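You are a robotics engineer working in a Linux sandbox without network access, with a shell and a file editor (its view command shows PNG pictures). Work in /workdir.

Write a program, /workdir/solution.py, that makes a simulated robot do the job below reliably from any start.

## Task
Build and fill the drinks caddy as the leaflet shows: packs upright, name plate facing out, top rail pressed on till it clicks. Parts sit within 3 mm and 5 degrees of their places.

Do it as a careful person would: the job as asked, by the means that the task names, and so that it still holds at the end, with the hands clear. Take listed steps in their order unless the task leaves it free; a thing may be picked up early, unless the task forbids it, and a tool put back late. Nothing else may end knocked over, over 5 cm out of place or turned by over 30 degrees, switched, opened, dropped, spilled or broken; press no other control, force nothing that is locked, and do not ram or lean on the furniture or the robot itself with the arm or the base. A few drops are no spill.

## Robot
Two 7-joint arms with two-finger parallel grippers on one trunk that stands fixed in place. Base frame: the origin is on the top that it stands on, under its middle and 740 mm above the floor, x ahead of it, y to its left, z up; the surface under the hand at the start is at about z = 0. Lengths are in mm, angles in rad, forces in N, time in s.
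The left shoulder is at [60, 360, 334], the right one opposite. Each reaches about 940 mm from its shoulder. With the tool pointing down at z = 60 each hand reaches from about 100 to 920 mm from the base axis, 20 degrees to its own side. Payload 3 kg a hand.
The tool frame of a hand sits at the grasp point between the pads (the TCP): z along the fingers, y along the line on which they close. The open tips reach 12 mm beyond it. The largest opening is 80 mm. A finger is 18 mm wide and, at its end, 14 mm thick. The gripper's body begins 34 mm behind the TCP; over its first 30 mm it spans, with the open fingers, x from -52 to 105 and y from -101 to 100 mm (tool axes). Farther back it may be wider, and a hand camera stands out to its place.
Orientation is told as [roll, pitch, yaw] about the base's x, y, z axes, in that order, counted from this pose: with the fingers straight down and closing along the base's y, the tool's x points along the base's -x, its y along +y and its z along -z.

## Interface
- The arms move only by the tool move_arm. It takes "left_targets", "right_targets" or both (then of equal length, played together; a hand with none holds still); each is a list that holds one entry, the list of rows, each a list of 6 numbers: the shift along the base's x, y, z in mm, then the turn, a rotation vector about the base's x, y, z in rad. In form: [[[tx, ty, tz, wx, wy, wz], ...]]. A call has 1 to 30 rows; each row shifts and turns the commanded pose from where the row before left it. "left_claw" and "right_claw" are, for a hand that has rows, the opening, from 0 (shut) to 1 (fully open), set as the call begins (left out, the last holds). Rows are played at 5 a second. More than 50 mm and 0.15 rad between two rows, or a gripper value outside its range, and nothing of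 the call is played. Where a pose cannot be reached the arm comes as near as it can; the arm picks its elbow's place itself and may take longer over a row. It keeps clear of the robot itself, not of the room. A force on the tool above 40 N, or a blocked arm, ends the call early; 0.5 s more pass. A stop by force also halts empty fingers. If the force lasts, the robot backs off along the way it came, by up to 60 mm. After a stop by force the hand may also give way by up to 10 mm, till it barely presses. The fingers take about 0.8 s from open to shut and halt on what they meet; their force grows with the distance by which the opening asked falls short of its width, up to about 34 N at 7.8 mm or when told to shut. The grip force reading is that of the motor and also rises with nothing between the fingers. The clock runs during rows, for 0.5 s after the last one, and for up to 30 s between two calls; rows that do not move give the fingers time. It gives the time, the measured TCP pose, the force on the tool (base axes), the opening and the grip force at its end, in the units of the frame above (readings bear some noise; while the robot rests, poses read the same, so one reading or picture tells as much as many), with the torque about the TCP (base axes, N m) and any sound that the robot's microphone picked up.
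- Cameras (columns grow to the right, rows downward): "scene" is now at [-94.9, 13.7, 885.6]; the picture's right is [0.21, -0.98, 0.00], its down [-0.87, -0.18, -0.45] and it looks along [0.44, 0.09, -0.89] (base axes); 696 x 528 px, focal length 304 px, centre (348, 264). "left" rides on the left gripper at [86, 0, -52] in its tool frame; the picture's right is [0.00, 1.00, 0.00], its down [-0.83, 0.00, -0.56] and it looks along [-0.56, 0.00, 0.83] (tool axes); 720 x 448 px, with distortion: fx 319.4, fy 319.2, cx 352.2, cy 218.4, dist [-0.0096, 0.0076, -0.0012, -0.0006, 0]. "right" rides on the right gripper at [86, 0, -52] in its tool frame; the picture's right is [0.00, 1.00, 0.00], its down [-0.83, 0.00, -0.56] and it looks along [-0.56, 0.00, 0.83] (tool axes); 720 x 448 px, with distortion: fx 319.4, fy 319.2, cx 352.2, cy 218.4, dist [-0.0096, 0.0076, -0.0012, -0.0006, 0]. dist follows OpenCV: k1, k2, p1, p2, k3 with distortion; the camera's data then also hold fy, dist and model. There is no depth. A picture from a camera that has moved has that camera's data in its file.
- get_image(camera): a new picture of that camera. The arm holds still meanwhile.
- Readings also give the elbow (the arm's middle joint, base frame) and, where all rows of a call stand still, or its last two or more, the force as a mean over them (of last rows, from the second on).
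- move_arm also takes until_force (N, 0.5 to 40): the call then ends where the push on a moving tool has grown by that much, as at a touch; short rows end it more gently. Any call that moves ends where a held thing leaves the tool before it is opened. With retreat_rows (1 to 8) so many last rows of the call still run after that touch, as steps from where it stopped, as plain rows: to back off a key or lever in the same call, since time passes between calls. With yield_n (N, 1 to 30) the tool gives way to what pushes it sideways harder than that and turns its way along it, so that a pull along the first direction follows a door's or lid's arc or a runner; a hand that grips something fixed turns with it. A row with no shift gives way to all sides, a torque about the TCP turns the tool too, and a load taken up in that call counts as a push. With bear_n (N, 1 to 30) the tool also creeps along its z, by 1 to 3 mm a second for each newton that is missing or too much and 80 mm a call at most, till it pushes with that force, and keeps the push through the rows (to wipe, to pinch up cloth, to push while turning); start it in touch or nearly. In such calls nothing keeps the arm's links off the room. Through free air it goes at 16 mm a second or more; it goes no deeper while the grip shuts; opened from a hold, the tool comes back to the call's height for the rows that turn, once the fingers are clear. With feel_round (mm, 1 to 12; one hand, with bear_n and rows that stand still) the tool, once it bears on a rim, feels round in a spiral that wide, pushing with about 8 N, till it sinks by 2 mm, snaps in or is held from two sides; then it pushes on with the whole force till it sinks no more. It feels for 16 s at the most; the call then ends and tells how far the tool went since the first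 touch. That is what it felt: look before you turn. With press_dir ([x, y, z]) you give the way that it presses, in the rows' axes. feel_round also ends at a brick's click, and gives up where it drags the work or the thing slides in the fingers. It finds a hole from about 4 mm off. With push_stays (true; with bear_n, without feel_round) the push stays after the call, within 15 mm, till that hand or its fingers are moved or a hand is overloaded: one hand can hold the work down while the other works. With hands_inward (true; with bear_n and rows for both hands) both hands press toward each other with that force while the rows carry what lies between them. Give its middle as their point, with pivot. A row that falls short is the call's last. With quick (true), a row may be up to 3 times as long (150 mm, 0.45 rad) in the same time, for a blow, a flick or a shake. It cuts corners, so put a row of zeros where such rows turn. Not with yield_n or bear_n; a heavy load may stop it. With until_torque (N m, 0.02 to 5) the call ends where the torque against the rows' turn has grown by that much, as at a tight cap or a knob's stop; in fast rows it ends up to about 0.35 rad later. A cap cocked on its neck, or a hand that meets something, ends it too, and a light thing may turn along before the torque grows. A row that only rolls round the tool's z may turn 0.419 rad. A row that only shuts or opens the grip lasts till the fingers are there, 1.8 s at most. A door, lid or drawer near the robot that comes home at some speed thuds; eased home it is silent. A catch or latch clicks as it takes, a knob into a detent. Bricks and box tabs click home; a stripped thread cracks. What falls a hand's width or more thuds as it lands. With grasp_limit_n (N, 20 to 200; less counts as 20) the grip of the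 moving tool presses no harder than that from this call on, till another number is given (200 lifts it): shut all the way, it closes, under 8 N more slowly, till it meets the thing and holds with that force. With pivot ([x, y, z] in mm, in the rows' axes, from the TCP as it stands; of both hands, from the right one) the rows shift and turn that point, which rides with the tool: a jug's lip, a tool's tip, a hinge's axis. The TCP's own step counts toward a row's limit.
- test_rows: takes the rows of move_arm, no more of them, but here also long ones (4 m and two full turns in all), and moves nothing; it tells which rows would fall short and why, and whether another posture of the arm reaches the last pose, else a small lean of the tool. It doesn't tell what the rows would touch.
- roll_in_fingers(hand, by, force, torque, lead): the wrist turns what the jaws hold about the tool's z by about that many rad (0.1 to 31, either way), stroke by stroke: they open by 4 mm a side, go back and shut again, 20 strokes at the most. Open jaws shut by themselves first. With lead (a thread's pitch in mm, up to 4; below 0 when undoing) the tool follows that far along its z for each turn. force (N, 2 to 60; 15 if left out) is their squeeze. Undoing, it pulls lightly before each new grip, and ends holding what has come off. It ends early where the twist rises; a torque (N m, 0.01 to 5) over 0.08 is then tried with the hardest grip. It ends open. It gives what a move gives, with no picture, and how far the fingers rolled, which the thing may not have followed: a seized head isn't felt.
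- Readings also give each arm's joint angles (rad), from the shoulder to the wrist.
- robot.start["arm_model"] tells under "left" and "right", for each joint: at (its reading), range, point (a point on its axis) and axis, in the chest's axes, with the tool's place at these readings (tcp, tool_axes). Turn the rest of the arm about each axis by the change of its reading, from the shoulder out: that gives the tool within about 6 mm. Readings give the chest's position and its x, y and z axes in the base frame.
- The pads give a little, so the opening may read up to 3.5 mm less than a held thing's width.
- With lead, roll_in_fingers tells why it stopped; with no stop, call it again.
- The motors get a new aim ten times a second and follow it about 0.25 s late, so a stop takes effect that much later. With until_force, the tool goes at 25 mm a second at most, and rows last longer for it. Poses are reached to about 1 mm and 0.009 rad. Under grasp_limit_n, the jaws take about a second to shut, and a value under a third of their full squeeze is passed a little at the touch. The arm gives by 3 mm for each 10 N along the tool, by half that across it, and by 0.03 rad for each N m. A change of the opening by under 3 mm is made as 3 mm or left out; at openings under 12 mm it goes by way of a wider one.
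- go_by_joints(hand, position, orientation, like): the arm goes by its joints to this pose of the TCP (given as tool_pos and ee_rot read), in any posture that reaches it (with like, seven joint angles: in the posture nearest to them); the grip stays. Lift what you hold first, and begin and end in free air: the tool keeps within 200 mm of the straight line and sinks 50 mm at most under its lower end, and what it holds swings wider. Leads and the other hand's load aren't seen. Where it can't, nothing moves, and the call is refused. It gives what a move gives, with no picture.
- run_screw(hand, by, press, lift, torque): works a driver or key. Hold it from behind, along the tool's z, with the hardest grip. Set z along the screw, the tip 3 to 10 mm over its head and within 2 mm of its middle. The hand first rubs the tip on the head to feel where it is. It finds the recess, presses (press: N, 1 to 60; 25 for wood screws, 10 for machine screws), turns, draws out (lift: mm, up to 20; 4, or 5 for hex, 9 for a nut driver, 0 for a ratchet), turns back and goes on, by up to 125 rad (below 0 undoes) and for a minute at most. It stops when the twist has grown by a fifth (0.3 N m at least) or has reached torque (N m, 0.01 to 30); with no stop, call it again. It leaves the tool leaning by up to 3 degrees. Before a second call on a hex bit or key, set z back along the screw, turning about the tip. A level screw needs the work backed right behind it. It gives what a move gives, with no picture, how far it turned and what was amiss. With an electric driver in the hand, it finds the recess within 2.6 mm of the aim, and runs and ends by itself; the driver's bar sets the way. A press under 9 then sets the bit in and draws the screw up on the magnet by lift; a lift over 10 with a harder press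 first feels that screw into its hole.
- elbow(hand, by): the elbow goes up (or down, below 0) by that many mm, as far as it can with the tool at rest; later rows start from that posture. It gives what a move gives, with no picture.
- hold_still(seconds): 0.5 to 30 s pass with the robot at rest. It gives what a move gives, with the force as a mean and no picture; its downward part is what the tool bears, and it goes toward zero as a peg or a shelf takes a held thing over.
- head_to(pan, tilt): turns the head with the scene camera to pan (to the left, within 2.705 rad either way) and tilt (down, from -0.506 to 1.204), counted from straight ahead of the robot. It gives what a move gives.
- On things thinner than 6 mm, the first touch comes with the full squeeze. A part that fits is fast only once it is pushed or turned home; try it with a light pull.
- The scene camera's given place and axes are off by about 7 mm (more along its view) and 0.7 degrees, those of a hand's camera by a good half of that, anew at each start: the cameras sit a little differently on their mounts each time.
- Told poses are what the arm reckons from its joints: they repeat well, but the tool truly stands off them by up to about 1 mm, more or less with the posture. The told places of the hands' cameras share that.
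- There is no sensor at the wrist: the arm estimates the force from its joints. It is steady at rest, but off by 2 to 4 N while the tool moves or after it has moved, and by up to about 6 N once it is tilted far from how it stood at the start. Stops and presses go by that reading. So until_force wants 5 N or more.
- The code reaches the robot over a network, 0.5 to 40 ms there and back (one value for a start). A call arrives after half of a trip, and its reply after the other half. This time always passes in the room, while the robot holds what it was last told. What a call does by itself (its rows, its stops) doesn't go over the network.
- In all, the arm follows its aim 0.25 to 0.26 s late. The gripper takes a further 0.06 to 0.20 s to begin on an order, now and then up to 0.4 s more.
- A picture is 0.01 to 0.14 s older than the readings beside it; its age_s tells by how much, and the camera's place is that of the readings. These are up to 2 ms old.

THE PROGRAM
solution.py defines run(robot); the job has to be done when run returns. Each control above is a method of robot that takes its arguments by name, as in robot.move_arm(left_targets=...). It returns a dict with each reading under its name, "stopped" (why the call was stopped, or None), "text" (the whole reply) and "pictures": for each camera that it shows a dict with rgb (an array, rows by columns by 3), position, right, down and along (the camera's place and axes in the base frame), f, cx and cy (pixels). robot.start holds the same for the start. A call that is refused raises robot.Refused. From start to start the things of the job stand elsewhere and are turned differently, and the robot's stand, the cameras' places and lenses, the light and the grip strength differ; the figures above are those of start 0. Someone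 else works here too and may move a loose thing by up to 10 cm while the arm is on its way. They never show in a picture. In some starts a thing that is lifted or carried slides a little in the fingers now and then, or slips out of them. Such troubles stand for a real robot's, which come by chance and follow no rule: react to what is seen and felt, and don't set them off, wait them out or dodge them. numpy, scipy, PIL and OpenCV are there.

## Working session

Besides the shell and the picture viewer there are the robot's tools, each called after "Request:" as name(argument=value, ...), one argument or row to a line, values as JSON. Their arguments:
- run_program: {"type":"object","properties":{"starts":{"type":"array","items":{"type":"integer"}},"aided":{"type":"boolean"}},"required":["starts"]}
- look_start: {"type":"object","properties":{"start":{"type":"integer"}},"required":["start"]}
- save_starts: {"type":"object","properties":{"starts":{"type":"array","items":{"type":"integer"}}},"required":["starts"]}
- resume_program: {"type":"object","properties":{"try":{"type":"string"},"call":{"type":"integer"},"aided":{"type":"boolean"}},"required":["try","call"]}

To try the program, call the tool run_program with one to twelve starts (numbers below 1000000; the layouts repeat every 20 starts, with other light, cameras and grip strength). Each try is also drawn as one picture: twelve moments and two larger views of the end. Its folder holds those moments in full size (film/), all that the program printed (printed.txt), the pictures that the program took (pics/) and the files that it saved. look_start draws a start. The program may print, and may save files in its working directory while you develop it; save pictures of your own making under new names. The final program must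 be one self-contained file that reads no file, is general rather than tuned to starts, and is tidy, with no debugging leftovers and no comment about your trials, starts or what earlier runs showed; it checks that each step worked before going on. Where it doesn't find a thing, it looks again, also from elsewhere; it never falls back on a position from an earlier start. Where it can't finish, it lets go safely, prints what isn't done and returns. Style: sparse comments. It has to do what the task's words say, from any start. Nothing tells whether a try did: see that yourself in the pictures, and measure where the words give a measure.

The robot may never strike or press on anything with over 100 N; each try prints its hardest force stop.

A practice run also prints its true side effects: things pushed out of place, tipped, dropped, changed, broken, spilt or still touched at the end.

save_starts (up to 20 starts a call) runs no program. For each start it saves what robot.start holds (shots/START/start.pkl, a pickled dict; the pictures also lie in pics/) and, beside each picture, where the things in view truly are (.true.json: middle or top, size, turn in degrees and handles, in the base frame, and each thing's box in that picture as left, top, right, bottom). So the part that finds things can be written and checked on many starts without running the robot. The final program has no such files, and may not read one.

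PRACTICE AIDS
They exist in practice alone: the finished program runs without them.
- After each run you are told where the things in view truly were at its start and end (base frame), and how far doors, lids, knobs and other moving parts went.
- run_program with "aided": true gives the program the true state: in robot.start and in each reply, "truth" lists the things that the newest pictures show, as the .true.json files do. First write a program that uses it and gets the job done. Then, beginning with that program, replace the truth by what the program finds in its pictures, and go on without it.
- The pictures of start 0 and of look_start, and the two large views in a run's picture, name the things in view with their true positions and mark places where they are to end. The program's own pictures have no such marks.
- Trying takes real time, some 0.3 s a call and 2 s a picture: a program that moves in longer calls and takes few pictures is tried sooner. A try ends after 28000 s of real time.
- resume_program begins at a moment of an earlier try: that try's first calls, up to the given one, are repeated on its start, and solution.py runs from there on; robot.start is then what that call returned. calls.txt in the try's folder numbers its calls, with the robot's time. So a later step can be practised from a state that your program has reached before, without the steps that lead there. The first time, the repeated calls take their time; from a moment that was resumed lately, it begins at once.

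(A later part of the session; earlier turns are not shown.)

```bash
cd /workdir; for s in 40 43 45 47 49 53; do tail -1 runs/018_start$s/log.txt; done; grep -n "PRINT\|INSTALL\|INSPECT\|inspected\|UNFOLD\|unfolded\|go failed\|HANDOVER\|TAMP\|ROCK\|FIND AGAIN\|found again" runs/018_start43/log.txt | cut -c1-260
```

```text
[395 890s r1722] END
[372 771s r1475] END
[101 293s r680] END
[417 986s r1886] END
[162 460s r1027] END
[596 1403s r2769] END
70:[45 90s r247] === INSTALL name plate
144:[76 184s r408] === INSTALL long side
166:[86 213s r450] PRINT long side: it may have slid in the fingers
167:[86 213s r450] INSPECT long side [  26.6    0.1   49.5 -179.9  -11.4 -180. ]
175:[91 230s r491] inspected [  27.1   -0.1   59.4 -180.   -11.6  179.9]
208:[104 254s r538] === INSTALL long side
261:[126 299s r631] === INSTALL middle wall
310:[146 342s r750] === INSTALL divider
357:[165 389s r831] === INSTALL divider
396:[180 423s r892] === INSTALL divider
437:[196 457s r951] === INSTALL divider
470:[209 486s r1008] ROCKED to [56.4  0.9 40.8 -0.1 -0.1 90.3]
499:[220 504s r1050] === INSTALL divider
518:[228 521s r1085] PRINT divider: it may have slid in the fingers
519:[228 521s r1085] INSPECT divider [ -22.2    0.    40.4 -179.8  -11.2  179.6]
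527:[233 540s r1133] inspected [ -22.9   -0.1   39.1 -179.8  -10.7  179.7]
557:[245 562s r1188] === INSTALL berry
576:[253 579s r1219] PRINT berry: it may have slid in the fingers
577:[253 579s r1219] INSPECT berry [ -0.4  -1.9  72.9 179.9 -21.4 -89.7]
585:[258 598s r1261] inspected [ -0.7  -1.2  72.3 179.9 -21.4 -89.7]
607:[266 615s r1298] === INSTALL chai
613:[268 623s r1307] FIND AGAIN chai [473.1 -87.3   9.8  -0.    0.1 141.4]
620:[273 632s r1320] UNFOLD [ 2.86 -1.23 -1.61  1.79 -1.2   2.08  0.13]
624:[275 634s r1322] unfolded [ 2.86 -1.22 -1.62  1.79 -1.2   2.08  0.13]
627:[276 635s r1323] UNFOLD [ 2.86 -1.24 -1.6   1.79 -1.22  2.09  0.13]
631:[278 636s r1324] unfolded [ 2.86 -1.24 -1.61  1.78 -1.21  2.09  0.13]
634:[279 637s r1325] UNFOLD [ 2.86 -1.24 -1.61  1.78 -1.21  2.09  0.13]
638:[281 639s r1327] unfolded [ 2.86 -1.24 -1.61  1.78 -1.22  2.09  0.12]
639:[281 639s r1327] go failed right [ 472.6  -24.3  202.7 -180.   -40.1  -90. ] at [ 475.   -37.5  201.5 -177.4  -35.7 -103. ] q [ 2.86 -1.24 -1.61  1.78 -1.22  2.09  0.12] planned [ 0.84  0.41  0.    1.85 -0.45  1.46 -0.54]
640:[281 639s r1327] PRINT chai: the right hand fell short
641:[281 639s r1327] FIND AGAIN chai [473.1 -87.3   9.8  -0.    0.1 141.4]
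648:[286 651s r1338] UNFOLD [ 2.85 -1.23 -1.61  1.8  -1.21  2.08  0.13]
652:[288 653s r1339] unfolded [ 2.85 -1.23 -1.61  1.79 -1.2   2.08  0.13]
655:[289 653s r1340] UNFOLD [ 2.85 -1.24 -1.6   1.79 -1.22  2.09  0.13]
659:[291 655s r1342] unfolded [ 2.85 -1.24 -1.6   1.78 -1.22  2.09  0.13]
662:[292 656s r1343] UNFOLD [ 2.85 -1.24 -1.6   1.79 -1.22  2.09  0.12]
666:[294 657s r1345] unfolded [ 2.85 -1.24 -1.61  1.78 -1.22  2.09  0.12]
667:[294 657s r1345] go failed right [ 472.6  -24.3  202.7 -180.   -40.1  -90. ] at [ 476.3  -37.2  201.6 -177.4  -35.4 -103. ] q [ 2.85 -1.24 -1.61  1.78 -1.22  2.09  0.12] planned [ 0.84  0.41  0.    1.85 -0.45  1.46 -0.54]
668:[294 657s r1345] PRINT chai: the right hand fell short
669:[294 657s r1346] FIND AGAIN chai [473.1 -87.3   9.8  -0.    0.1 141.4]
676:[299 670s r1361] UNFOLD [ 2.85 -1.28 -1.58  1.79 -1.24  2.12  0.14]
680:[301 672s r1363] unfolded [ 2.85 -1.24 -1.6   1.79 -1.22  2.09  0.13]
683:[302 672s r1364] UNFOLD [ 2.85 -1.24 -1.6   1.79 -1.22  2.09  0.13]
687:[304 674s r1365] unfolded [ 2.85 -1.22 -1.61  1.79 -1.21  2.08  0.12]
690:[305 675s r1366] UNFOLD [ 2.85 -1.24 -1.6   1.79 -1.22  2.09  0.12]
694:[307 676s r1368] unfolded [ 2.85 -1.24 -1.61  1.78 -1.22  2.09  0.12]
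695:[307 676s r1368] go failed right [ 472.6  -24.3  202.7 -180.   -40.1  -90. ] at [ 474.9  -38.2  201.9 -177.2  -35.7 -102.7] q [ 2.85 -1.24 -1.61  1.78 -1.22  2.09  0.12] planned [ 0.84  0.41  0.    1.85 -0.45  1.46 -0.54]
696:[307 676s r1368] PRINT chai: the right hand fell short
697:[307 676s r1368] FIND AGAIN chai [473.1 -87.3   9.8  -0.    0.1 141.4]
704:[312 689s r1383] UNFOLD [ 2.86 -1.31 -1.56  1.79 -1.27  2.15  0.14]
708:[314 691s r1385] unfolded [ 2.86 -1.22 -1.62  1.79 -1.2   2.08  0.12]
711:[315 692s r1387] UNFOLD [ 2.86 -1.23 -1.61  1.79 -1.22  2.09  0.12]
715:[317 693s r1388] unfolded [ 2.86 -1.23 -1.61  1.79 -1.22  2.09  0.12]
718:[318 694s r1389] UNFOLD [ 2.86 -1.23 -1.61  1.79 -1.22  2.09  0.12]
722:[320 695s r1391] unfolded [ 2.86 -1.23 -1.61  1.78 -1.22  2.09  0.11]
723:[320 695s r1391] go failed right [ 472.6  -24.3  202.7 -180.   -40.1  -90. ] at [ 474.7  -37.4  202.1 -177.3  -35.7 -102.3] q [ 2.86 -1.23 -1.61  1.78 -1.22  2.09  0.11] planned [ 0.84  0.41  0.    1.85 -0.45  1.46 -0.54]
724:[320 695s r1391] PRINT chai: the right hand fell short
725:[320 695s r1391] FIND AGAIN chai [473.1 -87.3   9.8  -0.    0.1 141.4]
732:[325 708s r1405] UNFOLD [ 2.85 -1.3  -1.56  1.79 -1.26  2.14  0.15]
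736:[327 710s r1407] unfolded [ 2.86 -1.22 -1.62  1.79 -1.2   2.08  0.12]
739:[328 710s r1407] UNFOLD [ 2.85 -1.24 -1.6   1.79 -1.22  2.09  0.13]
743:[330 712s r1409] unfolded [ 2.86 -1.24 -1.61  1.79 -1.22  2.09  0.12]
746:[331 713s r1410] UNFOLD [ 2.85 -1.23 -1.61  1.79 -1.22  2.09  0.12]
750:[333 714s r1412] unfolded [ 2.86 -1.23 -1.61  1.78 -1.22  2.09  0.12]
751:[333 714s r1412] go failed right [ 472.6  -24.3  202.7 -180.   -40.1  -90. ] at [ 474.2  -36.9  201.8 -177.3  -35.6 -102.6] q [ 2.86 -1.23 -1.61  1.78 -1.22  2.09  0.12] planned [ 0.84  0.41  0.    1.85 -0.45  1.46 -0.54]
752:[333 714s r1412] PRINT chai: the right hand fell short
753:[333 714s r1412] FIND AGAIN chai [473.1 -87.3   9.8  -0.    0.1 141.4]
760:[338 727s r1426] UNFOLD [ 2.86 -1.29 -1.57  1.79 -1.26  2.13  0.14]
764:[340 729s r1427] unfolded [ 2.85 -1.23 -1.61  1.79 -1.21  2.08  0.13]
767:[341 729s r1428] UNFOLD [ 2.85 -1.23 -1.61  1.79 -1.21  2.08  0.12]
771:[343 731s r1429] unfolded [ 2.85 -1.23 -1.61  1.79 -1.21  2.08  0.12]
774:[344 732s r1430] UNFOLD [ 2.85 -1.24 -1.6   1.78 -1.22  2.09  0.12]
778:[346 733s r1431] unfolded [ 2.85 -1.24 -1.6   1.78 -1.22  2.09  0.12]
779:[346 733s r1431] go failed right [ 472.6  -24.3  202.7 -180.   -40.1  -90. ] at [ 476.6  -38.2  202.7 -177.1  -35.4 -103.1] q [ 2.85 -1.24 -1.6   1.78 -1.22  2.09  0.12] planned [ 0.84  0.41  0.    1.85 -0.45  1.46 -0.54]
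780:[346 733s r1431] PRINT chai: the right hand fell short
781:[346 733s r1432] FIND AGAIN chai [473.1 -87.3   9.8  -0.    0.1 141.4]
788:[351 746s r1446] UNFOLD [ 2.85 -1.2  -1.63  1.8  -1.19  2.05  0.12]
792:[353 748s r1448] unfolded [ 2.86 -1.23 -1.61  1.8  -1.21  2.08  0.12]
795:[354 748s r1449] UNFOLD [ 2.86 -1.23 -1.61  1.8  -1.21  2.08  0.12]
799:[356 750s r1450] unfolded [ 2.86 -1.23 -1.61  1.79 -1.21  2.08  0.12]
802:[357 751s r1451] UNFOLD [ 2.86 -1.23 -1.61  1.79 -1.21  2.08  0.12]
806:[359 752s r1453] unfolded [ 2.86 -1.23 -1.61  1.78 -1.22  2.08  0.11]
807:[359 752s r1453] go failed right [ 472.6  -24.3  202.7 -180.   -40.1  -90. ] at [ 475.   -37.4  201.6 -177.3  -35.7 -102.4] q [ 2.86 -1.23 -1.61  1.78 -1.22  2.08  0.11] planned [ 0.84  0.41  0.    1.85 -0.45  1.46 -0.54]
808:[359 752s r1453] PRINT chai: the right hand fell short
809:[359 752s r1453] FIND AGAIN chai [473.1 -87.3   9.8  -0.    0.1 141.4]
816:[364 765s r1467] UNFOLD [ 2.85 -1.3  -1.57  1.79 -1.25  2.13  0.14]
820:[366 767s r1469] unfolded [ 2.86 -1.22 -1.61  1.79 -1.2   2.08  0.12]
823:[367 767s r1470] UNFOLD [ 2.85 -1.22 -1.61  1.8  -1.21  2.08  0.12]
827:[369 769s r1472] unfolded [ 2.86 -1.22 -1.61  1.79 -1.2   2.08  0.12]
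830:[370 770s r1473] UNFOLD [ 2.86 -1.24 -1.6   1.79 -1.22  2.09  0.12]
834:[372 771s r1475] unfolded [ 2.86 -1.24 -1.61  1.78 -1.22  2.09  0.12]
835:[372 771s r1475] go failed right [ 472.6  -24.3  202.7 -180.   -40.1  -90. ] at [ 474.6  -37.3  201.6 -177.4  -35.6 -102.6] q [ 2.86 -1.24 -1.61  1.78 -1.22  2.09  0.12] planned [ 0.84  0.41  0.    1.85 -0.45  1.46 -0.54]
836:[372 771s r1475] PRINT chai: the right hand fell short
854:    log('FIND AGAIN', thing.name, P(thing.T)); o(s, thing); log('found again', P(thing.T), nearest(thing)); overlay('again_' + thing.name, D.last, [(thing.shape, thing.T)], s.screens(thing))
```

View /workdir/runs/018_start40/film.png

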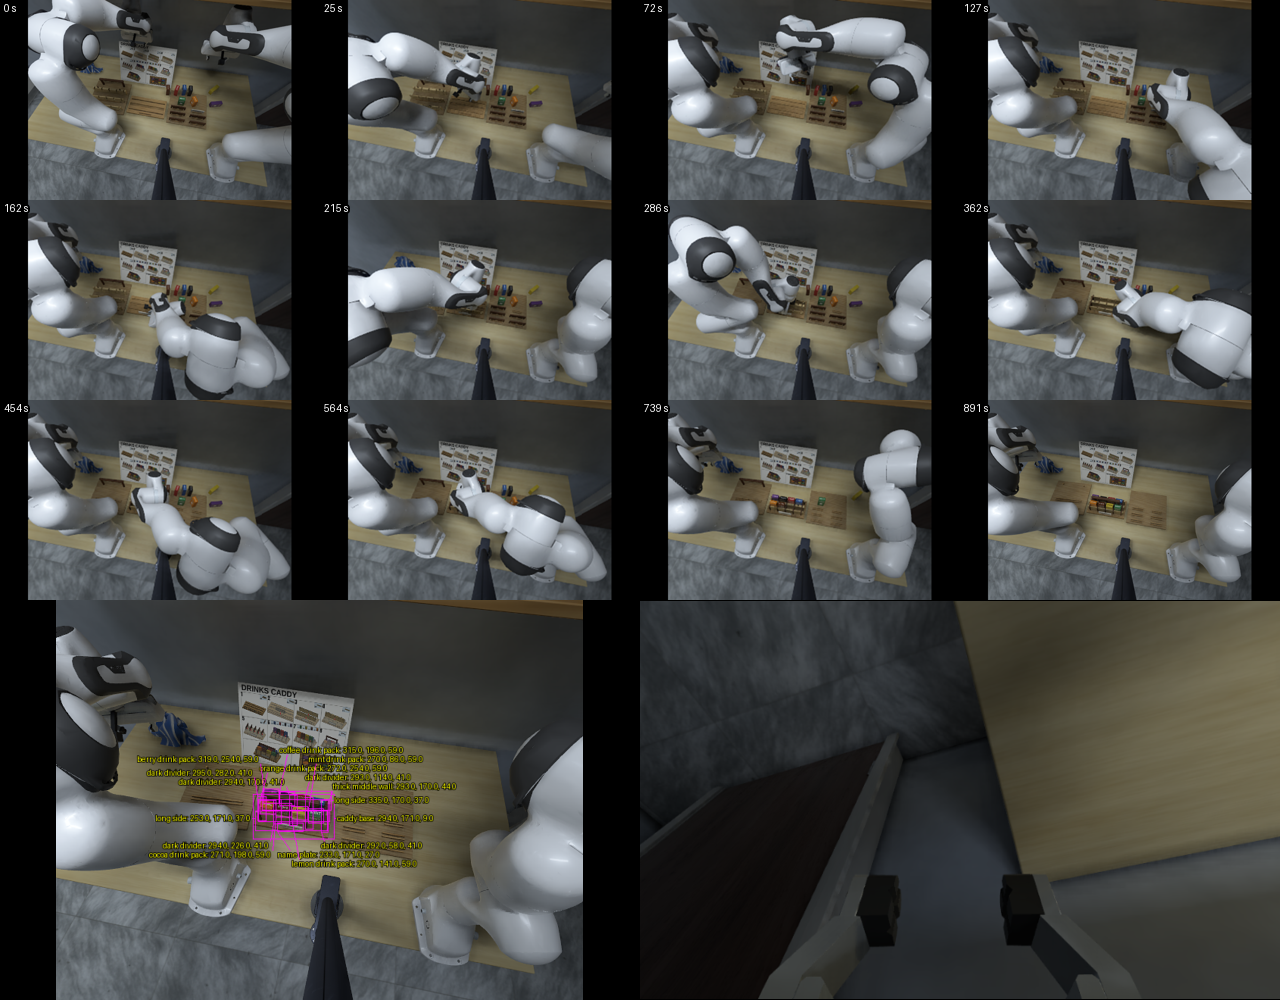

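```bash
cd /workdir && sed -n 590,624p runs/018_start43/log.txt | cut -c1-250; echo; grep -n "lag" runs/018_start43/log.txt | sed -n 1,260p | awk '{print}' | sed 's/lag \[[^]]*\]//' | awk 'NR%6==0' | cut -c1-120
```

```text
[261 606s r1279]     move_arm r 7 {'until_force': 10} p [314.6, 264.9, 150.0] F [-1.8, -0.5, 1.2] w 44.8 gf 39.8  
[261 606s r1279]       lag [-0.05  0.4   0.4  -0.04  0.13 -0.26] q [ 1.61  0.82 -0.69  1.48  0.84  1.32  0.68]
[261 606s r1279] align from [ 0.05 -0.4  -7.4   0.04 -0.13  0.26]
[262 608s r1282]     move_arm r 5 {} p [314.4, 264.6, 143.2] F [-1.9, -0.2, 0.9] w 44.8 gf 39.5  
[262 608s r1282]       lag [-0.25  0.11  0.6   0.01  0.19  0.12] q [ 1.61  0.83 -0.68  1.48  0.84  1.31  0.68]
[262 608s r1282] align to [ 0.25 -0.11 -0.6  -0.01 -0.19 -0.12]
[263 612s r1288]     move_arm r 17 {'until_force': 12} p [314.5, 264.8, 91.1] F [-2.7, -1.2, 4.6] w 44.8 gf 39.8  
[263 612s r1288]       lag [-0.15  0.31  2.5  -0.15  0.24  0.18] q [ 1.57  0.91 -0.62  1.47  0.87  1.24  0.65]
[263 612s r1288] crept to [-84.1  22.5  17.5  -0.2  -0.1   0.2]
[263 612s r1288] let go berry on base [-84.1  22.5  17.5  -0.2  -0.1   0.2]
[264 613s r1290]     move_arm r 1 {'right_claw': 0.6} p [314.6, 264.7, 91.2] F [-2.0, -0.3, 0.1] w 48.6 gf 0.0  
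[264 613s r1290]       lag [-0.04  0.21  2.6  -0.04  0.07  0.14] q [ 1.57  0.91 -0.62  1.48  0.87  1.24  0.65]
[265 615s r1292]     move_arm r 4 {} p [314.7, 264.4, 128.8] F [0.0, -0.9, -0.8] w 48.6 gf 0.0  
[265 615s r1292]       lag [ 0.06 -0.09  0.2  -0.04  0.07  0.14] q [ 1.58  0.84 -0.64  1.49  0.83  1.28  0.67]
[266 615s r1293] spot base pic 68 True sup 0.76 [295.7 179.4  -0.2   0.    0.  -89.6] moved [-0.    0.27 -0.06  0.    0.    0.01] truth caddy base [294.0, 180.0, 9.0] d=[ 1.7 -0.6 -0.2] yaw -90.0 tilt 0
[266 615s r1293] sits berry True pic 68 lost False [0. 0. 0. 0. 0. 0.]
[266 615s r1293] CHECKED berry True truth berry drink pack [316.0, 265.0, 59.0] d=[ 2.1 -1.4 -0.2] yaw 91.0 tilt 0
[266 615s r1298] === INSTALL chai
[266 615s r1299] TAKE chai right [473.1 -87.3   9.8  -0.    0.1 141.4] grasp [  0.   0.  72. 180.   0.  -0.] w 25.3 cost 0.3 goal [318.9 151.6  17.8   0.    0.  -89.6]
[267 623s r1305]     move_arm r 14 {'right_claw': 0.47} p [472.9, -86.1, 121.6] F [-1.7, 0.7, 0.2] w 37.8 gf 0.1  
[267 623s r1305]       lag [ 0.03 -0.19 -0.21  0.03 -0.03 -0.2 ] q [ 1.75  0.52 -1.1   2.37  0.78  0.68  0.72]
[268 623s r1307] spot chai pic 69 False sup 0.13 [473.1 -87.3   9.8  -0.    0.1 141.4] moved [0. 0. 0. 0. 0. 0.] truth coffee drink pack [433.0, -152.0, 51.0] d=[40.  64.8 -0.2] yaw -70.0 tilt 0
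[268 623s r1307] taken False
[268 623s r1307] FIND AGAIN chai [473.1 -87.3   9.8  -0.    0.1 141.4]
[269 626s r1309]     move_arm r 11 {'right_claw': 1.0} p [474.7, -149.5, 203.5] F [-1.2, -0.4, -2.5] w 80.0 gf 0.1  
[269 626s r1309]       lag [ 0.17  0.04  0.01  0.07  0.08 -0.08] q [ 1.67 -0.26 -1.34  2.59  0.88  0.55  1.14]
[271 629s r1314]     move_arm r 14 {'right_claw': 1.0} p [461.9, -86.1, 212.5] F [-1.4, -1.1, 1.4] w 80.0 gf 0.1  
[271 629s r1314]       lag [ 0.07 -0.17 -0.02 -0.    0.03  0.07] q [ 2.54 -0.35 -1.96  2.18 -0.14  1.13  0.69]
[273 632s r1320]     move_arm r 14 {'right_claw': 1.0} p [468.3, -36.1, 200.8] F [-1.3, 0.2, 1.6] w 80.0 gf 0.1  right hand out of reach, approached as far as the arm can: row 11 (row 11: joint 1 at its end (1 is at the shoulder); short by 5.0 mm and
[273 632s r1320]       lag [0. 0. 0. 0. 0. 0.] q [ 2.86 -1.23 -1.61  1.79 -1.2   2.08  0.13]
[273 632s r1320] UNFOLD [ 2.86 -1.23 -1.61  1.79 -1.2   2.08  0.13]
[274 633s r1321]     move_arm r 4 {} p [469.4, -36.5, 200.8] F [-1.8, 0.2, 2.2] w 80.0 gf 0.0  right hand out of reach, approached as far as the arm can: row 1 (row 1: joint 1 at its end (1 is at the shoulder); short by 10.0 mm and 0.0 rad)
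[274 633s r1321]       lag [0. 0. 0. 0. 0. 0.] q [ 2.86 -1.22 -1.62  1.79 -1.2   2.08  0.13]
[275 634s r1322]     elbow r 0 {'hand': 'right', 'by': 200} p [469.5, -36.5, 200.9] F [-1.8, 0.1, 2.1] w 80.0 gf 0.1  right hand out of reach, approached as far as the arm can: row 1
[275 634s r1322] unfolded [ 2.86 -1.22 -1.62  1.79 -1.2   2.08  0.13]

12:[10 20s r33]        q [ 0.09 -0.22  0.05  2.88  0.82  0.98  0.54]
25:[22 49s r94]        q [-0.01  0.06 -0.06  2.02 -0.04  1.66 -0.06]
37:[34 71s r127]        q [0.56 0.39 0.4  1.61 0.07 1.74 0.37]
72:[46 126s r276]        q [ 0.09 -0.48  0.6   2.98  0.43  0.74 -0.13]
91:[54 144s r311]        q [-0.13  0.41  0.33  2.18 -0.13  0.78  0.29]
109:[63 159s r340]        q [-0.19  0.24  0.34  2.85  1.67  0.71  0.08]
129:[71 176s r389]        q [ 0.68  0.58  0.47  2.29  2.69  0.52 -0.11]
149:[78 197s r422]        q [-0.41 -0.18 -0.26  3.02  0.3   0.42  0.72]
169:[87 218s r461]        q [0.58 0.69 0.21 1.49 0.44 0.88 0.43]
188:[97 243s r517]        q [ 0.56 -0.11  0.29  3.   -0.2   0.37 -0.53]
204:[103 254s r536]        q [ 0.53 -0.39  0.27  2.86  0.08  1.02 -0.17]
226:[112 275s r577]        q [ 0.45 -0.17  0.34  2.66 -0.4   1.11 -0.53]
243:[120 288s r606]        q [ 0.41  0.17  0.3   2.65 -0.64  0.83 -0.28]
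265:[128 308s r642]        q [-0.39 -0.03 -0.06  2.87  0.47  0.41  0.77]
283:[136 327s r698]        q [ 0.33  0.01  0.32  2.94 -0.48  0.36 -0.46]
302:[143 339s r731]        q [ 0.32  0.09  0.28  2.91 -0.63  0.33 -0.35]
321:[151 362s r772]        q [ 0.62  0.51  0.41  2.2  -0.48  0.7  -0.15]
338:[158 376s r802]        q [ 0.12 -0.24  0.15  3.02  0.16  0.56  0.12]
353:[164 389s r822]        q [ 0.22 -0.5   0.16  2.94 -0.04  1.03 -0.32]
374:[172 411s r865]        q [ 0.23 -0.27  0.22  2.96  0.24  0.65  0.24]
392:[179 423s r887]        q [ 0.31 -0.41  0.22  2.86  0.04  1.02 -0.21]
412:[187 439s r911]        q [ 0.51 -0.15  0.45  2.98 -0.27  0.62 -0.38]
431:[194 455s r945]        q [0.68 0.59 0.41 1.88 0.13 0.92 0.95]
451:[202 469s r967]        q [ 0.58  0.09  0.51  2.71 -0.25  0.55 -0.25]
469:[209 486s r1008]        q [ 0.64  0.49  0.4   2.14 -0.03  0.65  1.02]
484:[215 495s r1029]        q [0.62 0.43 0.42 2.15 0.   0.71 1.01]
506:[223 512s r1063]        q [ 1.53 -0.05 -1.04  3.03 -0.76  0.33 -0.33]
523:[230 532s r1110]        q [ 0.53  0.12  0.22  2.19  0.44  0.45 -0.78]
540:[239 550s r1163]        q [ 1.88  0.35 -0.77  2.38  0.65  0.71  0.59]
560:[246 568s r1196]        q [ 1.17  0.51 -0.85  2.26  0.02  0.67 -1.24]
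579:[254 586s r1233]        q [ 1.24  0.41 -1.1   2.15  0.92  1.19 -0.44]
597:[263 612s r1288]        q [ 1.57  0.91 -0.62  1.47  0.87  1.24  0.65]
619:[273 632s r1320]        q [ 2.86 -1.23 -1.61  1.79 -1.2   2.08  0.13]
643:[282 645s r1331]        q [ 1.78 -0.86 -1.61  2.64 -0.44  0.4   2.07]
661:[292 656s r1343]        q [ 2.85 -1.24 -1.6   1.79 -1.22  2.09  0.12]
682:[302 672s r1364]        q [ 2.85 -1.24 -1.6   1.79 -1.22  2.09  0.13]
703:[312 689s r1383]        q [ 2.86 -1.31 -1.56  1.79 -1.27  2.15  0.14]
727:[321 701s r1397]        q [ 1.77 -0.86 -1.61  2.64 -0.43  0.4   2.07]
745:[331 713s r1410]        q [ 2.85 -1.23 -1.61  1.79 -1.22  2.09  0.12]
766:[341 729s r1428]        q [ 2.85 -1.23 -1.61  1.79 -1.21  2.08  0.12]
787:[351 746s r1446]        q [ 2.85 -1.2  -1.63  1.8  -1.19  2.05  0.12]
811:[360 758s r1459]        q [ 1.78 -0.86 -1.61  2.64 -0.43  0.4   2.07]
829:[370 770s r1473]        q [ 2.86 -1.24 -1.6   1.79 -1.22  2.09  0.12]
```

```bash
cd /workdir && grep -v "lag \[\|found \|mount" runs/018_start45/log.txt | sed -n '38,200p' | cut -c1-280 | head -90
```

```text
[53 135s r277] SET DOWN cocoa [ 568. -250.    0.    0.    0.    0.]
[54 143s r296]     move_arm r 24 {} p [569.2, -251.6, 97.1] F [1.1, 0.1, -0.2] w 25.0 gf 38.9  
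[55 143s r298] grasp cocoa pic 24 sup 0.86 change in tool [ 1.81 -0.22  0.02  0.15 -0.04 -0.09] at [ 566.1 -250.3   25.2   -0.1   -0.1    0.4] truth cocoa drink pack [566.0, -251.0, 66.0] d=[-0.   0.7  0.2] yaw -180.0 tilt 0
[56 146s r305]     move_arm r 11 {'until_force': 7} p [572.5, -251.3, 71.7] F [1.2, -1.1, -0.1] w 25.0 gf 39.1 STOP in row 11 (right hand): touch 
[56 146s r305] let go cocoa on base [-181.   443.9    0.2   -0.1   -0.1  157.3]
[57 147s r308]     move_arm r 1 {'right_claw': 0.57} p [572.5, -251.3, 71.6] F [1.3, -1.5, -0.8] w 45.2 gf 0.1  
[58 148s r309]     move_arm r 4 {} p [571.8, -251.1, 111.7] F [0.8, 0.1, 0.7] w 45.2 gf 0.1  
[59 148s r311] spot cocoa pic 25 True sup 0.85 [ 568.6 -250.    -0.4   -0.    -0.     0.2] moved [-0.82 -0.   -0.41 -0.02 -0.02  0.2 ] truth cocoa drink pack [569.0, -251.0, 41.0] d=[-0.4  1.  -0.4] yaw 180.0 tilt 0
[59 148s r313] TAKE name plate right [ 306.7 -302.7   10.     0.     0.    86.7] grasp [  0.    0.   27.  180.  -21.8 180. ] w 4.2 cost 16.7 goal None
[60 154s r322]     move_arm r 18 {'right_claw': 0.2} p [306.9, -300.9, 76.3] F [2.3, 0.6, -0.2] w 16.0 gf 0.1  
[61 154s r324] spot name plate pic 26 True sup 0.90 [ 307.4 -302.2   10.3   -0.    -0.    86.7] moved [ 0.63  0.52  0.24  0.01 -0.02  0.02] truth name plate [309.0, -303.0, 27.0] d=[-1.6  0.8  0.3] yaw -93.0 tilt 0
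[61 154s r324] close on name plate right [ 307.4 -302.2   10.3   -0.    -0.    86.7] grasp [  0.    0.   27.  180.  -21.8 180. ] truth name plate [309.0, -303.0, 27.0] d=[-1.6  0.8  0.3] yaw -93.0 tilt 0
[62 156s r328]     move_arm r 4 {'until_force': 10} p [308.1, -301.2, 48.9] F [1.5, 1.2, 1.3] w 16.0 gf 0.0  
[63 157s r330]     move_arm r 3 {'until_force': 10} p [309.0, -300.8, 37.2] F [1.7, 0.0, 0.1] w 16.0 gf 0.1  
[64 158s r333]     move_arm r 1 {'right_claw': 0.0} p [309.0, -300.8, 37.1] F [1.7, 0.2, 0.1] w 3.5 gf 39.5  
[64 158s r333] closed True [  0.3   0.   27.1 180.  -21.7 180. ]
[65 160s r337]     move_arm r 4 {} p [308.9, -301.3, 76.5] F [1.9, 0.6, -0.6] w 3.5 gf 38.9  
[65 160s r337] taken True
[65 160s r337] HANDOVER from right name plate [  0.3   0.   27.1 180.  -21.7 180. ]
[65 160s r340] PRINT name plate: the hands cannot meet
[65 160s r340] INSPECT name plate [  0.3   0.   27.1 180.  -21.7 180. ]
[66 170s r360]     move_arm r 21 {} p [561.1, -191.7, 199.8] F [0.4, -0.8, 0.0] w 3.5 gf 38.6  
[67 175s r370]     move_arm l 21 {'left_claw': 1.0} p [509.4, -68.7, 289.2] F [-0.5, 2.0, 0.1] w 80.0 gf 0.0  
[69 175s r380] grasp name plate pic 28 sup 0.86 change in tool [ 0.93 -0.08  0.09  0.   -0.1   0.25] at [ 562.4 -178.2  175.    25.9   -9.    -4.5] truth name plate [560.0, -186.0, 190.0] d=[-0.6  0.5  0.1] yaw 176.0 tilt 28
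[70 183s r390]     move_arm l 20 {} p [359.7, 649.2, 289.8] F [0.4, 0.0, -0.8] w 80.0 gf 0.0  
[70 183s r390] inspected [   1.8    0.    26.9  179.9  -21.4 -179.7]
[70 183s r390] HANDOVER from right name plate [   1.8    0.    26.9  179.9  -21.4 -179.7]
[70 183s r392] PRINT name plate: the hands cannot meet
[70 183s r392] INSPECT name plate [   1.8    0.    26.9  179.9  -21.4 -179.7]
[71 188s r400]     move_arm r 3 {} p [561.0, -191.3, 199.5] F [0.3, -0.7, -0.4] w 3.5 gf 38.3  
[72 193s r411]     move_arm l 21 {'left_claw': 1.0} p [510.3, -67.6, 289.2] F [-0.5, 1.1, 0.4] w 80.0 gf 0.1  
[74 193s r423] grasp name plate pic 30 sup 0.85 change in tool [ 0.5  -0.04  0.06  0.01 -0.2   0.06] at [ 562.2 -178.1  175.    25.9   -8.8   -4.5] truth name plate [560.0, -186.0, 190.0] d=[-0.7  0.6  0.1] yaw 176.0 tilt 28
[75 202s r433]     move_arm l 20 {} p [359.1, 650.6, 289.8] F [-0.6, 0.9, -0.7] w 80.0 gf 0.1  
[75 202s r433] inspected [   1.9    0.1   26.8  179.9  -21.2 -179.7]
[75 202s r433] HANDOVER from right name plate [   1.9    0.1   26.8  179.9  -21.2 -179.7]
[75 202s r438] PRINT name plate: the hands cannot meet
[75 202s r438] INSPECT name plate [   1.9    0.1   26.8  179.9  -21.2 -179.7]
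[76 206s r449]     move_arm r 3 {} p [560.9, -191.1, 199.3] F [1.2, 0.4, -0.9] w 3.5 gf 38.7  
[77 212s r462]     move_arm l 21 {'left_claw': 1.0} p [510.0, -68.5, 288.8] F [-1.0, 1.4, 0.2] w 80.0 gf 0.1  
[79 212s r474] grasp name plate pic 32 sup 0.86 change in tool [ 0.57 -0.01  0.07  0.01 -0.19  0.01] at [ 562.2 -178.5  175.1   25.9   -8.9   -4.5] truth name plate [560.0, -186.0, 190.0] d=[-0.7  0.3  0.2] yaw 176.0 tilt 28
[80 219s r486]     move_arm l 20 {} p [359.3, 650.4, 289.8] F [0.4, 1.2, 0.7] w 80.0 gf 0.0  
[80 219s r486] inspected [   1.8    0.1   26.6  179.9  -21.3 -179.7]
[80 219s r486] HANDOVER from right name plate [   1.8    0.1   26.6  179.9  -21.3 -179.7]
[80 219s r488] PRINT name plate: the hands cannot meet
[80 219s r488] INSPECT name plate [   1.8    0.1   26.6  179.9  -21.3 -179.7]
[81 223s r496]     move_arm r 3 {} p [560.9, -191.1, 199.0] F [1.9, -1.1, 0.5] w 3.5 gf 38.8  
[82 228s r507]     move_arm l 21 {'left_claw': 1.0} p [510.6, -68.0, 289.1] F [0.5, 1.3, 0.3] w 80.0 gf 0.1  
[84 228s r517] grasp name plate pic 34 sup 0.87 change in tool [ 0.43 -0.    0.04  0.01 -0.12  0.01] at [ 562.2 -178.3  175.1   25.9   -9.    -4.6] truth name plate [560.0, -186.0, 190.0] d=[-0.8  0.5  0.2] yaw 176.0 tilt 28
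[85 236s r528]     move_arm l 20 {} p [359.5, 649.9, 290.3] F [0.2, 0.5, -0.9] w 80.0 gf 0.1  
[85 236s r528] inspected [   1.9    0.1   26.5  179.8  -21.4 -179.7]
[85 236s r528] HANDOVER from right name plate [   1.9    0.1   26.5  179.8  -21.4 -179.7]
[85 236s r530] PRINT name plate: the hands cannot meet
[85 236s r530] INSPECT name plate [   1.9    0.1   26.5  179.8  -21.4 -179.7]
[86 241s r540]     move_arm r 3 {} p [560.8, -191.3, 199.0] F [2.2, -0.3, 0.1] w 3.5 gf 39.3  
[87 246s r550]     move_arm l 21 {'left_claw': 1.0} p [510.4, -67.8, 288.7] F [0.1, 2.0, 0.5] w 80.0 gf 0.1  
[89 246s r562] grasp name plate pic 36 sup 0.83 change in tool [ 1.26 -0.01  0.16  0.01 -0.17  0.01] at [ 562.2 -178.3  175.2   25.9   -9.    -4.6] truth name plate [560.0, -186.0, 190.0] d=[-0.8  0.5  0.3] yaw 176.0 tilt 28
[90 254s r572]     move_arm l 20 {} p [359.7, 649.9, 290.3] F [0.1, 0.9, 0.3] w 80.0 gf 0.1  
[90 254s r572] inspected [   1.8    0.1   26.4  179.8  -21.4 -179.6]
[90 254s r572] HANDOVER from right name plate [   1.8    0.1   26.4  179.8  -21.4 -179.6]
[90 254s r574] PRINT name plate: the hands cannot meet
[90 254s r574] INSPECT name plate [   1.8    0.1   26.4  179.8  -21.4 -179.6]
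[91 258s r584]     move_arm r 3 {} p [560.9, -191.3, 199.0] F [1.3, -0.1, -0.4] w 3.5 gf 39.0  
[92 263s r596]     move_arm l 21 {'left_claw': 1.0} p [510.4, -67.8, 288.9] F [-0.3, 1.4, 1.0] w 80.0 gf 0.2  
[94 263s r605] grasp name plate pic 38 sup 0.85 change in tool [ 1.13 -0.    0.13  0.01 -0.14  0.  ] at [ 562.3 -178.3  175.2   25.9   -9.1   -4.6] truth name plate [560.0, -186.0, 190.0] d=[-0.7  0.5  0.3] yaw 176.0 tilt 28
[95 270s r616]     move_arm l 20 {} p [359.7, 650.4, 290.2] F [0.7, 1.6, -0.6] w 80.0 gf 0.0  
[95 270s r616] inspected [   1.8    0.1   26.3  179.8  -21.5 -179.6]
[95 270s r616] HANDOVER from right name plate [   1.8    0.1   26.3  179.8  -21.5 -179.6]
[95 270s r619] PRINT name plate: the hands cannot meet
[95 270s r619] INSPECT name plate [   1.8    0.1   26.3  179.8  -21.5 -179.6]
[96 274s r629]     move_arm r 3 {} p [560.8, -191.3, 199.0] F [1.9, -2.0, 0.5] w 3.5 gf 38.6  
[97 279s r642]     move_arm l 21 {'left_claw': 1.0} p [510.4, -68.6, 289.5] F [-0.5, 1.2, -0.4] w 80.0 gf 0.1  
[99 279s r653] grasp name plate pic 40 sup 0.87 change in tool [ 1.17  0.01  0.12  0.01 -0.03 -0.01] at [ 562.4 -178.4  175.4   25.9   -9.4   -4.7] truth name plate [560.0, -186.0, 190.0] d=[-0.7  0.4  0.5] yaw 176.0 tilt 28
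[100 287s r664]     move_arm l 20 {} p [359.6, 649.8, 289.9] F [0.6, 1.2, -0.5] w 80.0 gf 0.1  
[100 287s r664] inspected [   1.8    0.1   26.1  179.8  -21.8 -179.6]
[100 287s r664] HANDOVER from right name plate [   1.8    0.1   26.1  179.8  -21.8 -179.6]
[100 287s r667] PRINT name plate: the hands cannot meet
[100 287s r667] PRINT Not finished: the name plate would not go in
[101 293s r680]     move_arm r 15 {} p [360.3, -651.9, 289.7] F [0.6, -0.1, -0.3] w 3.5 gf 38.9  
[101 293s r680] END
```

```bash
cd /workdir && grep -v "lag \[\|found \|mount\|move_arm" runs/018_start49/log.txt | sed -n '18,52p' | cut -c1-250; ls runs/018_start49 | grep "^o" | sed -n 14,32p | tr '\n' ' '
```

```text
[68 170s r381] spot base pic 27 True sup 0.79 [ 323.1  212.3    0.8    0.     0.  -178.3] moved [ 0.54  0.64  0.55  0.1  -0.12 -0.09] truth caddy base [322.0, 213.0, 9.0] d=[ 1.1 -0.7  0.8] yaw -178.0 tilt 0
[70 175s r390] grasp name plate pic 28 sup 0.86 change in tool [-0.26  0.03 -0.01  0.01 -0.05 -0.01] at [ 321.   272.2   28.5    0.     0.  -178. ] truth name plate [319.0, 273.0, 45.0] d=[ 2.  -0.7  0.5] yaw -178.0 tilt 0
[70 175s r390] spot base pic 28 True sup 0.81 [ 323.1  212.1   -0.     0.     0.  -178.4] moved [ 0.02 -0.17 -0.8   0.    0.   -0.08] truth caddy base [322.0, 213.0, 9.0] d=[ 1.1 -0.9 -0. ] yaw -178.0 tilt 0
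[70 175s r390] align from [-0.15  0.27 -0.86  0.23 -6.89 -0.48]
[72 178s r396] align to [ 0.18 -0.53  0.07  0.12  0.33 -0.28]
[73 181s r401] crept to [ -2.5 -61.5  16.2   0.1   7.3   0.3]
[74 184s r409] crept to [  1.  -61.2  10.4   0.3   0.1   0.1]
[74 184s r409] let go name plate on base [  1.  -61.2  10.4   0.3   0.1   0.1]
[78 190s r417] spot base pic 29 True sup 0.80 [ 322.4  212.1    0.9    0.     0.  -178.2] moved [-0.69  0.05  0.92  0.    0.    0.18] truth caddy base [321.0, 213.0, 9.0] d=[ 1.4 -0.9  0.9] yaw -178.0 tilt 0
[78 190s r417] sits name plate True pic 29 lost False [0. 0. 0. 0. 0. 0.]
[78 190s r417] CHECKED name plate True truth name plate [318.0, 274.0, 27.0] d=[ 2.5 -0.9  0.9] yaw -178.0 tilt 0
[78 190s r420] === INSTALL long side
[78 190s r421] TAKE long side left [287.8 483.8   9.6   0.   -0.   95.5] grasp [ 28.    0.   49.  180.   11.5  -0. ] w 6.0 cost 3.6 goal [321.1 253.1  10.9   0.    0.    1.8]
[81 205s r437] spot long side pic 30 True sup 0.78 [288.7 483.6  10.3  -0.   -0.   95.5] moved [ 0.91 -0.22  0.76  0.02 -0.05 -0.02] truth long side [288.0, 484.0, 37.0] d=[ 0.7 -0.4  0.3] yaw -85.0 tilt 0
[81 205s r437] close on long side left [288.7 483.6  10.3  -0.   -0.   95.5] grasp [ 28.    0.   49.  180.   11.5  -0. ] truth long side [288.0, 484.0, 37.0] d=[ 0.7 -0.4  0.3] yaw -85.0 tilt 0
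[84 209s r443] closed True [ 29.   -0.   48.5 180.   11.5  -0. ]
[85 211s r446] taken True
[87 216s r459] grasp long side pic 31 sup 0.81 change in tool [0.24 0.08 0.15 0.01 0.05 0.1 ] at [321.1 252.2 141.6  -0.1  -0.2   1.7] truth long side [322.0, 253.0, 168.0] d=[-1.  -0.7  0.6] yaw -178.0 tilt 0
[87 216s r459] spot base pic 31 True sup 0.85 [ 321.1  213.     0.8    0.     0.  -178. ] moved [-1.31  0.89 -0.14  0.    0.    0.17] truth caddy base [321.0, 213.0, 9.0] d=[0.1 0.  0.8] yaw -178.0 tilt 0
[89 222s r474] grasp long side pic 32 sup 0.81 change in tool [ 0.01 -0.06  0.08  0.04  0.01  0.02] at [318.8 254.8  28.5   0.1  -0.2   1.7] truth long side [320.0, 255.0, 55.0] d=[-1.3 -0.2  0.5] yaw -178.0 tilt 0
[89 222s r474] spot base pic 32 True sup 0.75 [ 320.7  212.7   -0.6    0.     0.  -178.3] moved [-0.42 -0.33 -1.3   0.    0.   -0.22] truth caddy base [321.0, 213.0, 9.0] d=[-0.3 -0.3 -0.6] yaw -178.0 tilt 0
[89 222s r474] align from [-0.52 -1.9  -2.64 -0.22  2.68  0.07]
[92 226s r485] align to [ 0.39  0.    0.57 -0.03  0.11  0.04]
[93 229s r491] crept to [   1.8  -40.7   15.    -0.1    2.1 -180. ]
[94 231s r497] crept to [ -1.2 -40.6  10.8   0.1   0.1 179.9]
[94 231s r497] let go long side on base [ -1.2 -40.6  10.8   0.1   0.1 179.9]
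[98 236s r505] spot base pic 33 True sup 0.75 [ 320.5  212.6    0.2    0.     0.  -178.3] moved [-0.21 -0.1   0.73  0.    0.    0.01] truth caddy base [322.0, 213.0, 9.0] d=[-1.5 -0.4  0.2] yaw -178.0 tilt 0
[98 236s r505] sits long side True pic 33 lost False [0. 0. 0. 0. 0. 0.]
[98 236s r505] CHECKED long side True truth long side [321.0, 253.0, 37.0] d=[-1.8  0.6  0.2] yaw -178.0 tilt 0
[98 236s r506] === INSTALL long side
[98 236s r507] TAKE long side left [223.1 477.5   9.8   0.    0.   95.5] grasp [  0.    0.   46.  180.  -45.8 180. ] w 6.0 cost 2.7 goal [321.7 171.6  10.2   0.    0.    1.7]
[101 248s r523] spot long side pic 34 True sup 0.81 [222.9 478.4   9.9  -0.    0.   95.6] moved [-0.28  0.94  0.1   0.02 -0.05  0.13] truth long side [224.0, 478.0, 37.0] d=[-1.1  0.5 -0.1] yaw -85.0 tilt 0
[101 248s r523] close on long side left [222.9 478.4   9.9  -0.    0.   95.6] grasp [  0.    0.   46.  180.  -45.8 180. ] truth long side [224.0, 478.0, 37.0] d=[-1.1  0.5 -0.1] yaw -85.0 tilt 0
[104 253s r530] closed False [ 28.8   0.1  48.7 180.   11.6   0.1]
[104 253s r530] taken False
o031_spot_base.jpg o032_grasp_longside.jpg o032_spot_base.jpg o033_sits_longside.jpg o033_spot_base.jpg o034_spot_longside.jpg o035_spot_longside.jpg o036_grasp_longside.jpg o038_grasp_longside.jpg o039_grasp_longside.jpg o041_grasp_longside.jpg o042_grasp_longside.jpg o044_grasp_longside.jpg o045_grasp_longside.jpg o047_grasp_longside.jpg o048_grasp_longside.jpg o050_grasp_longside.jpg o051_grasp_longside.jpg o053_grasp_longside.jpg 
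```

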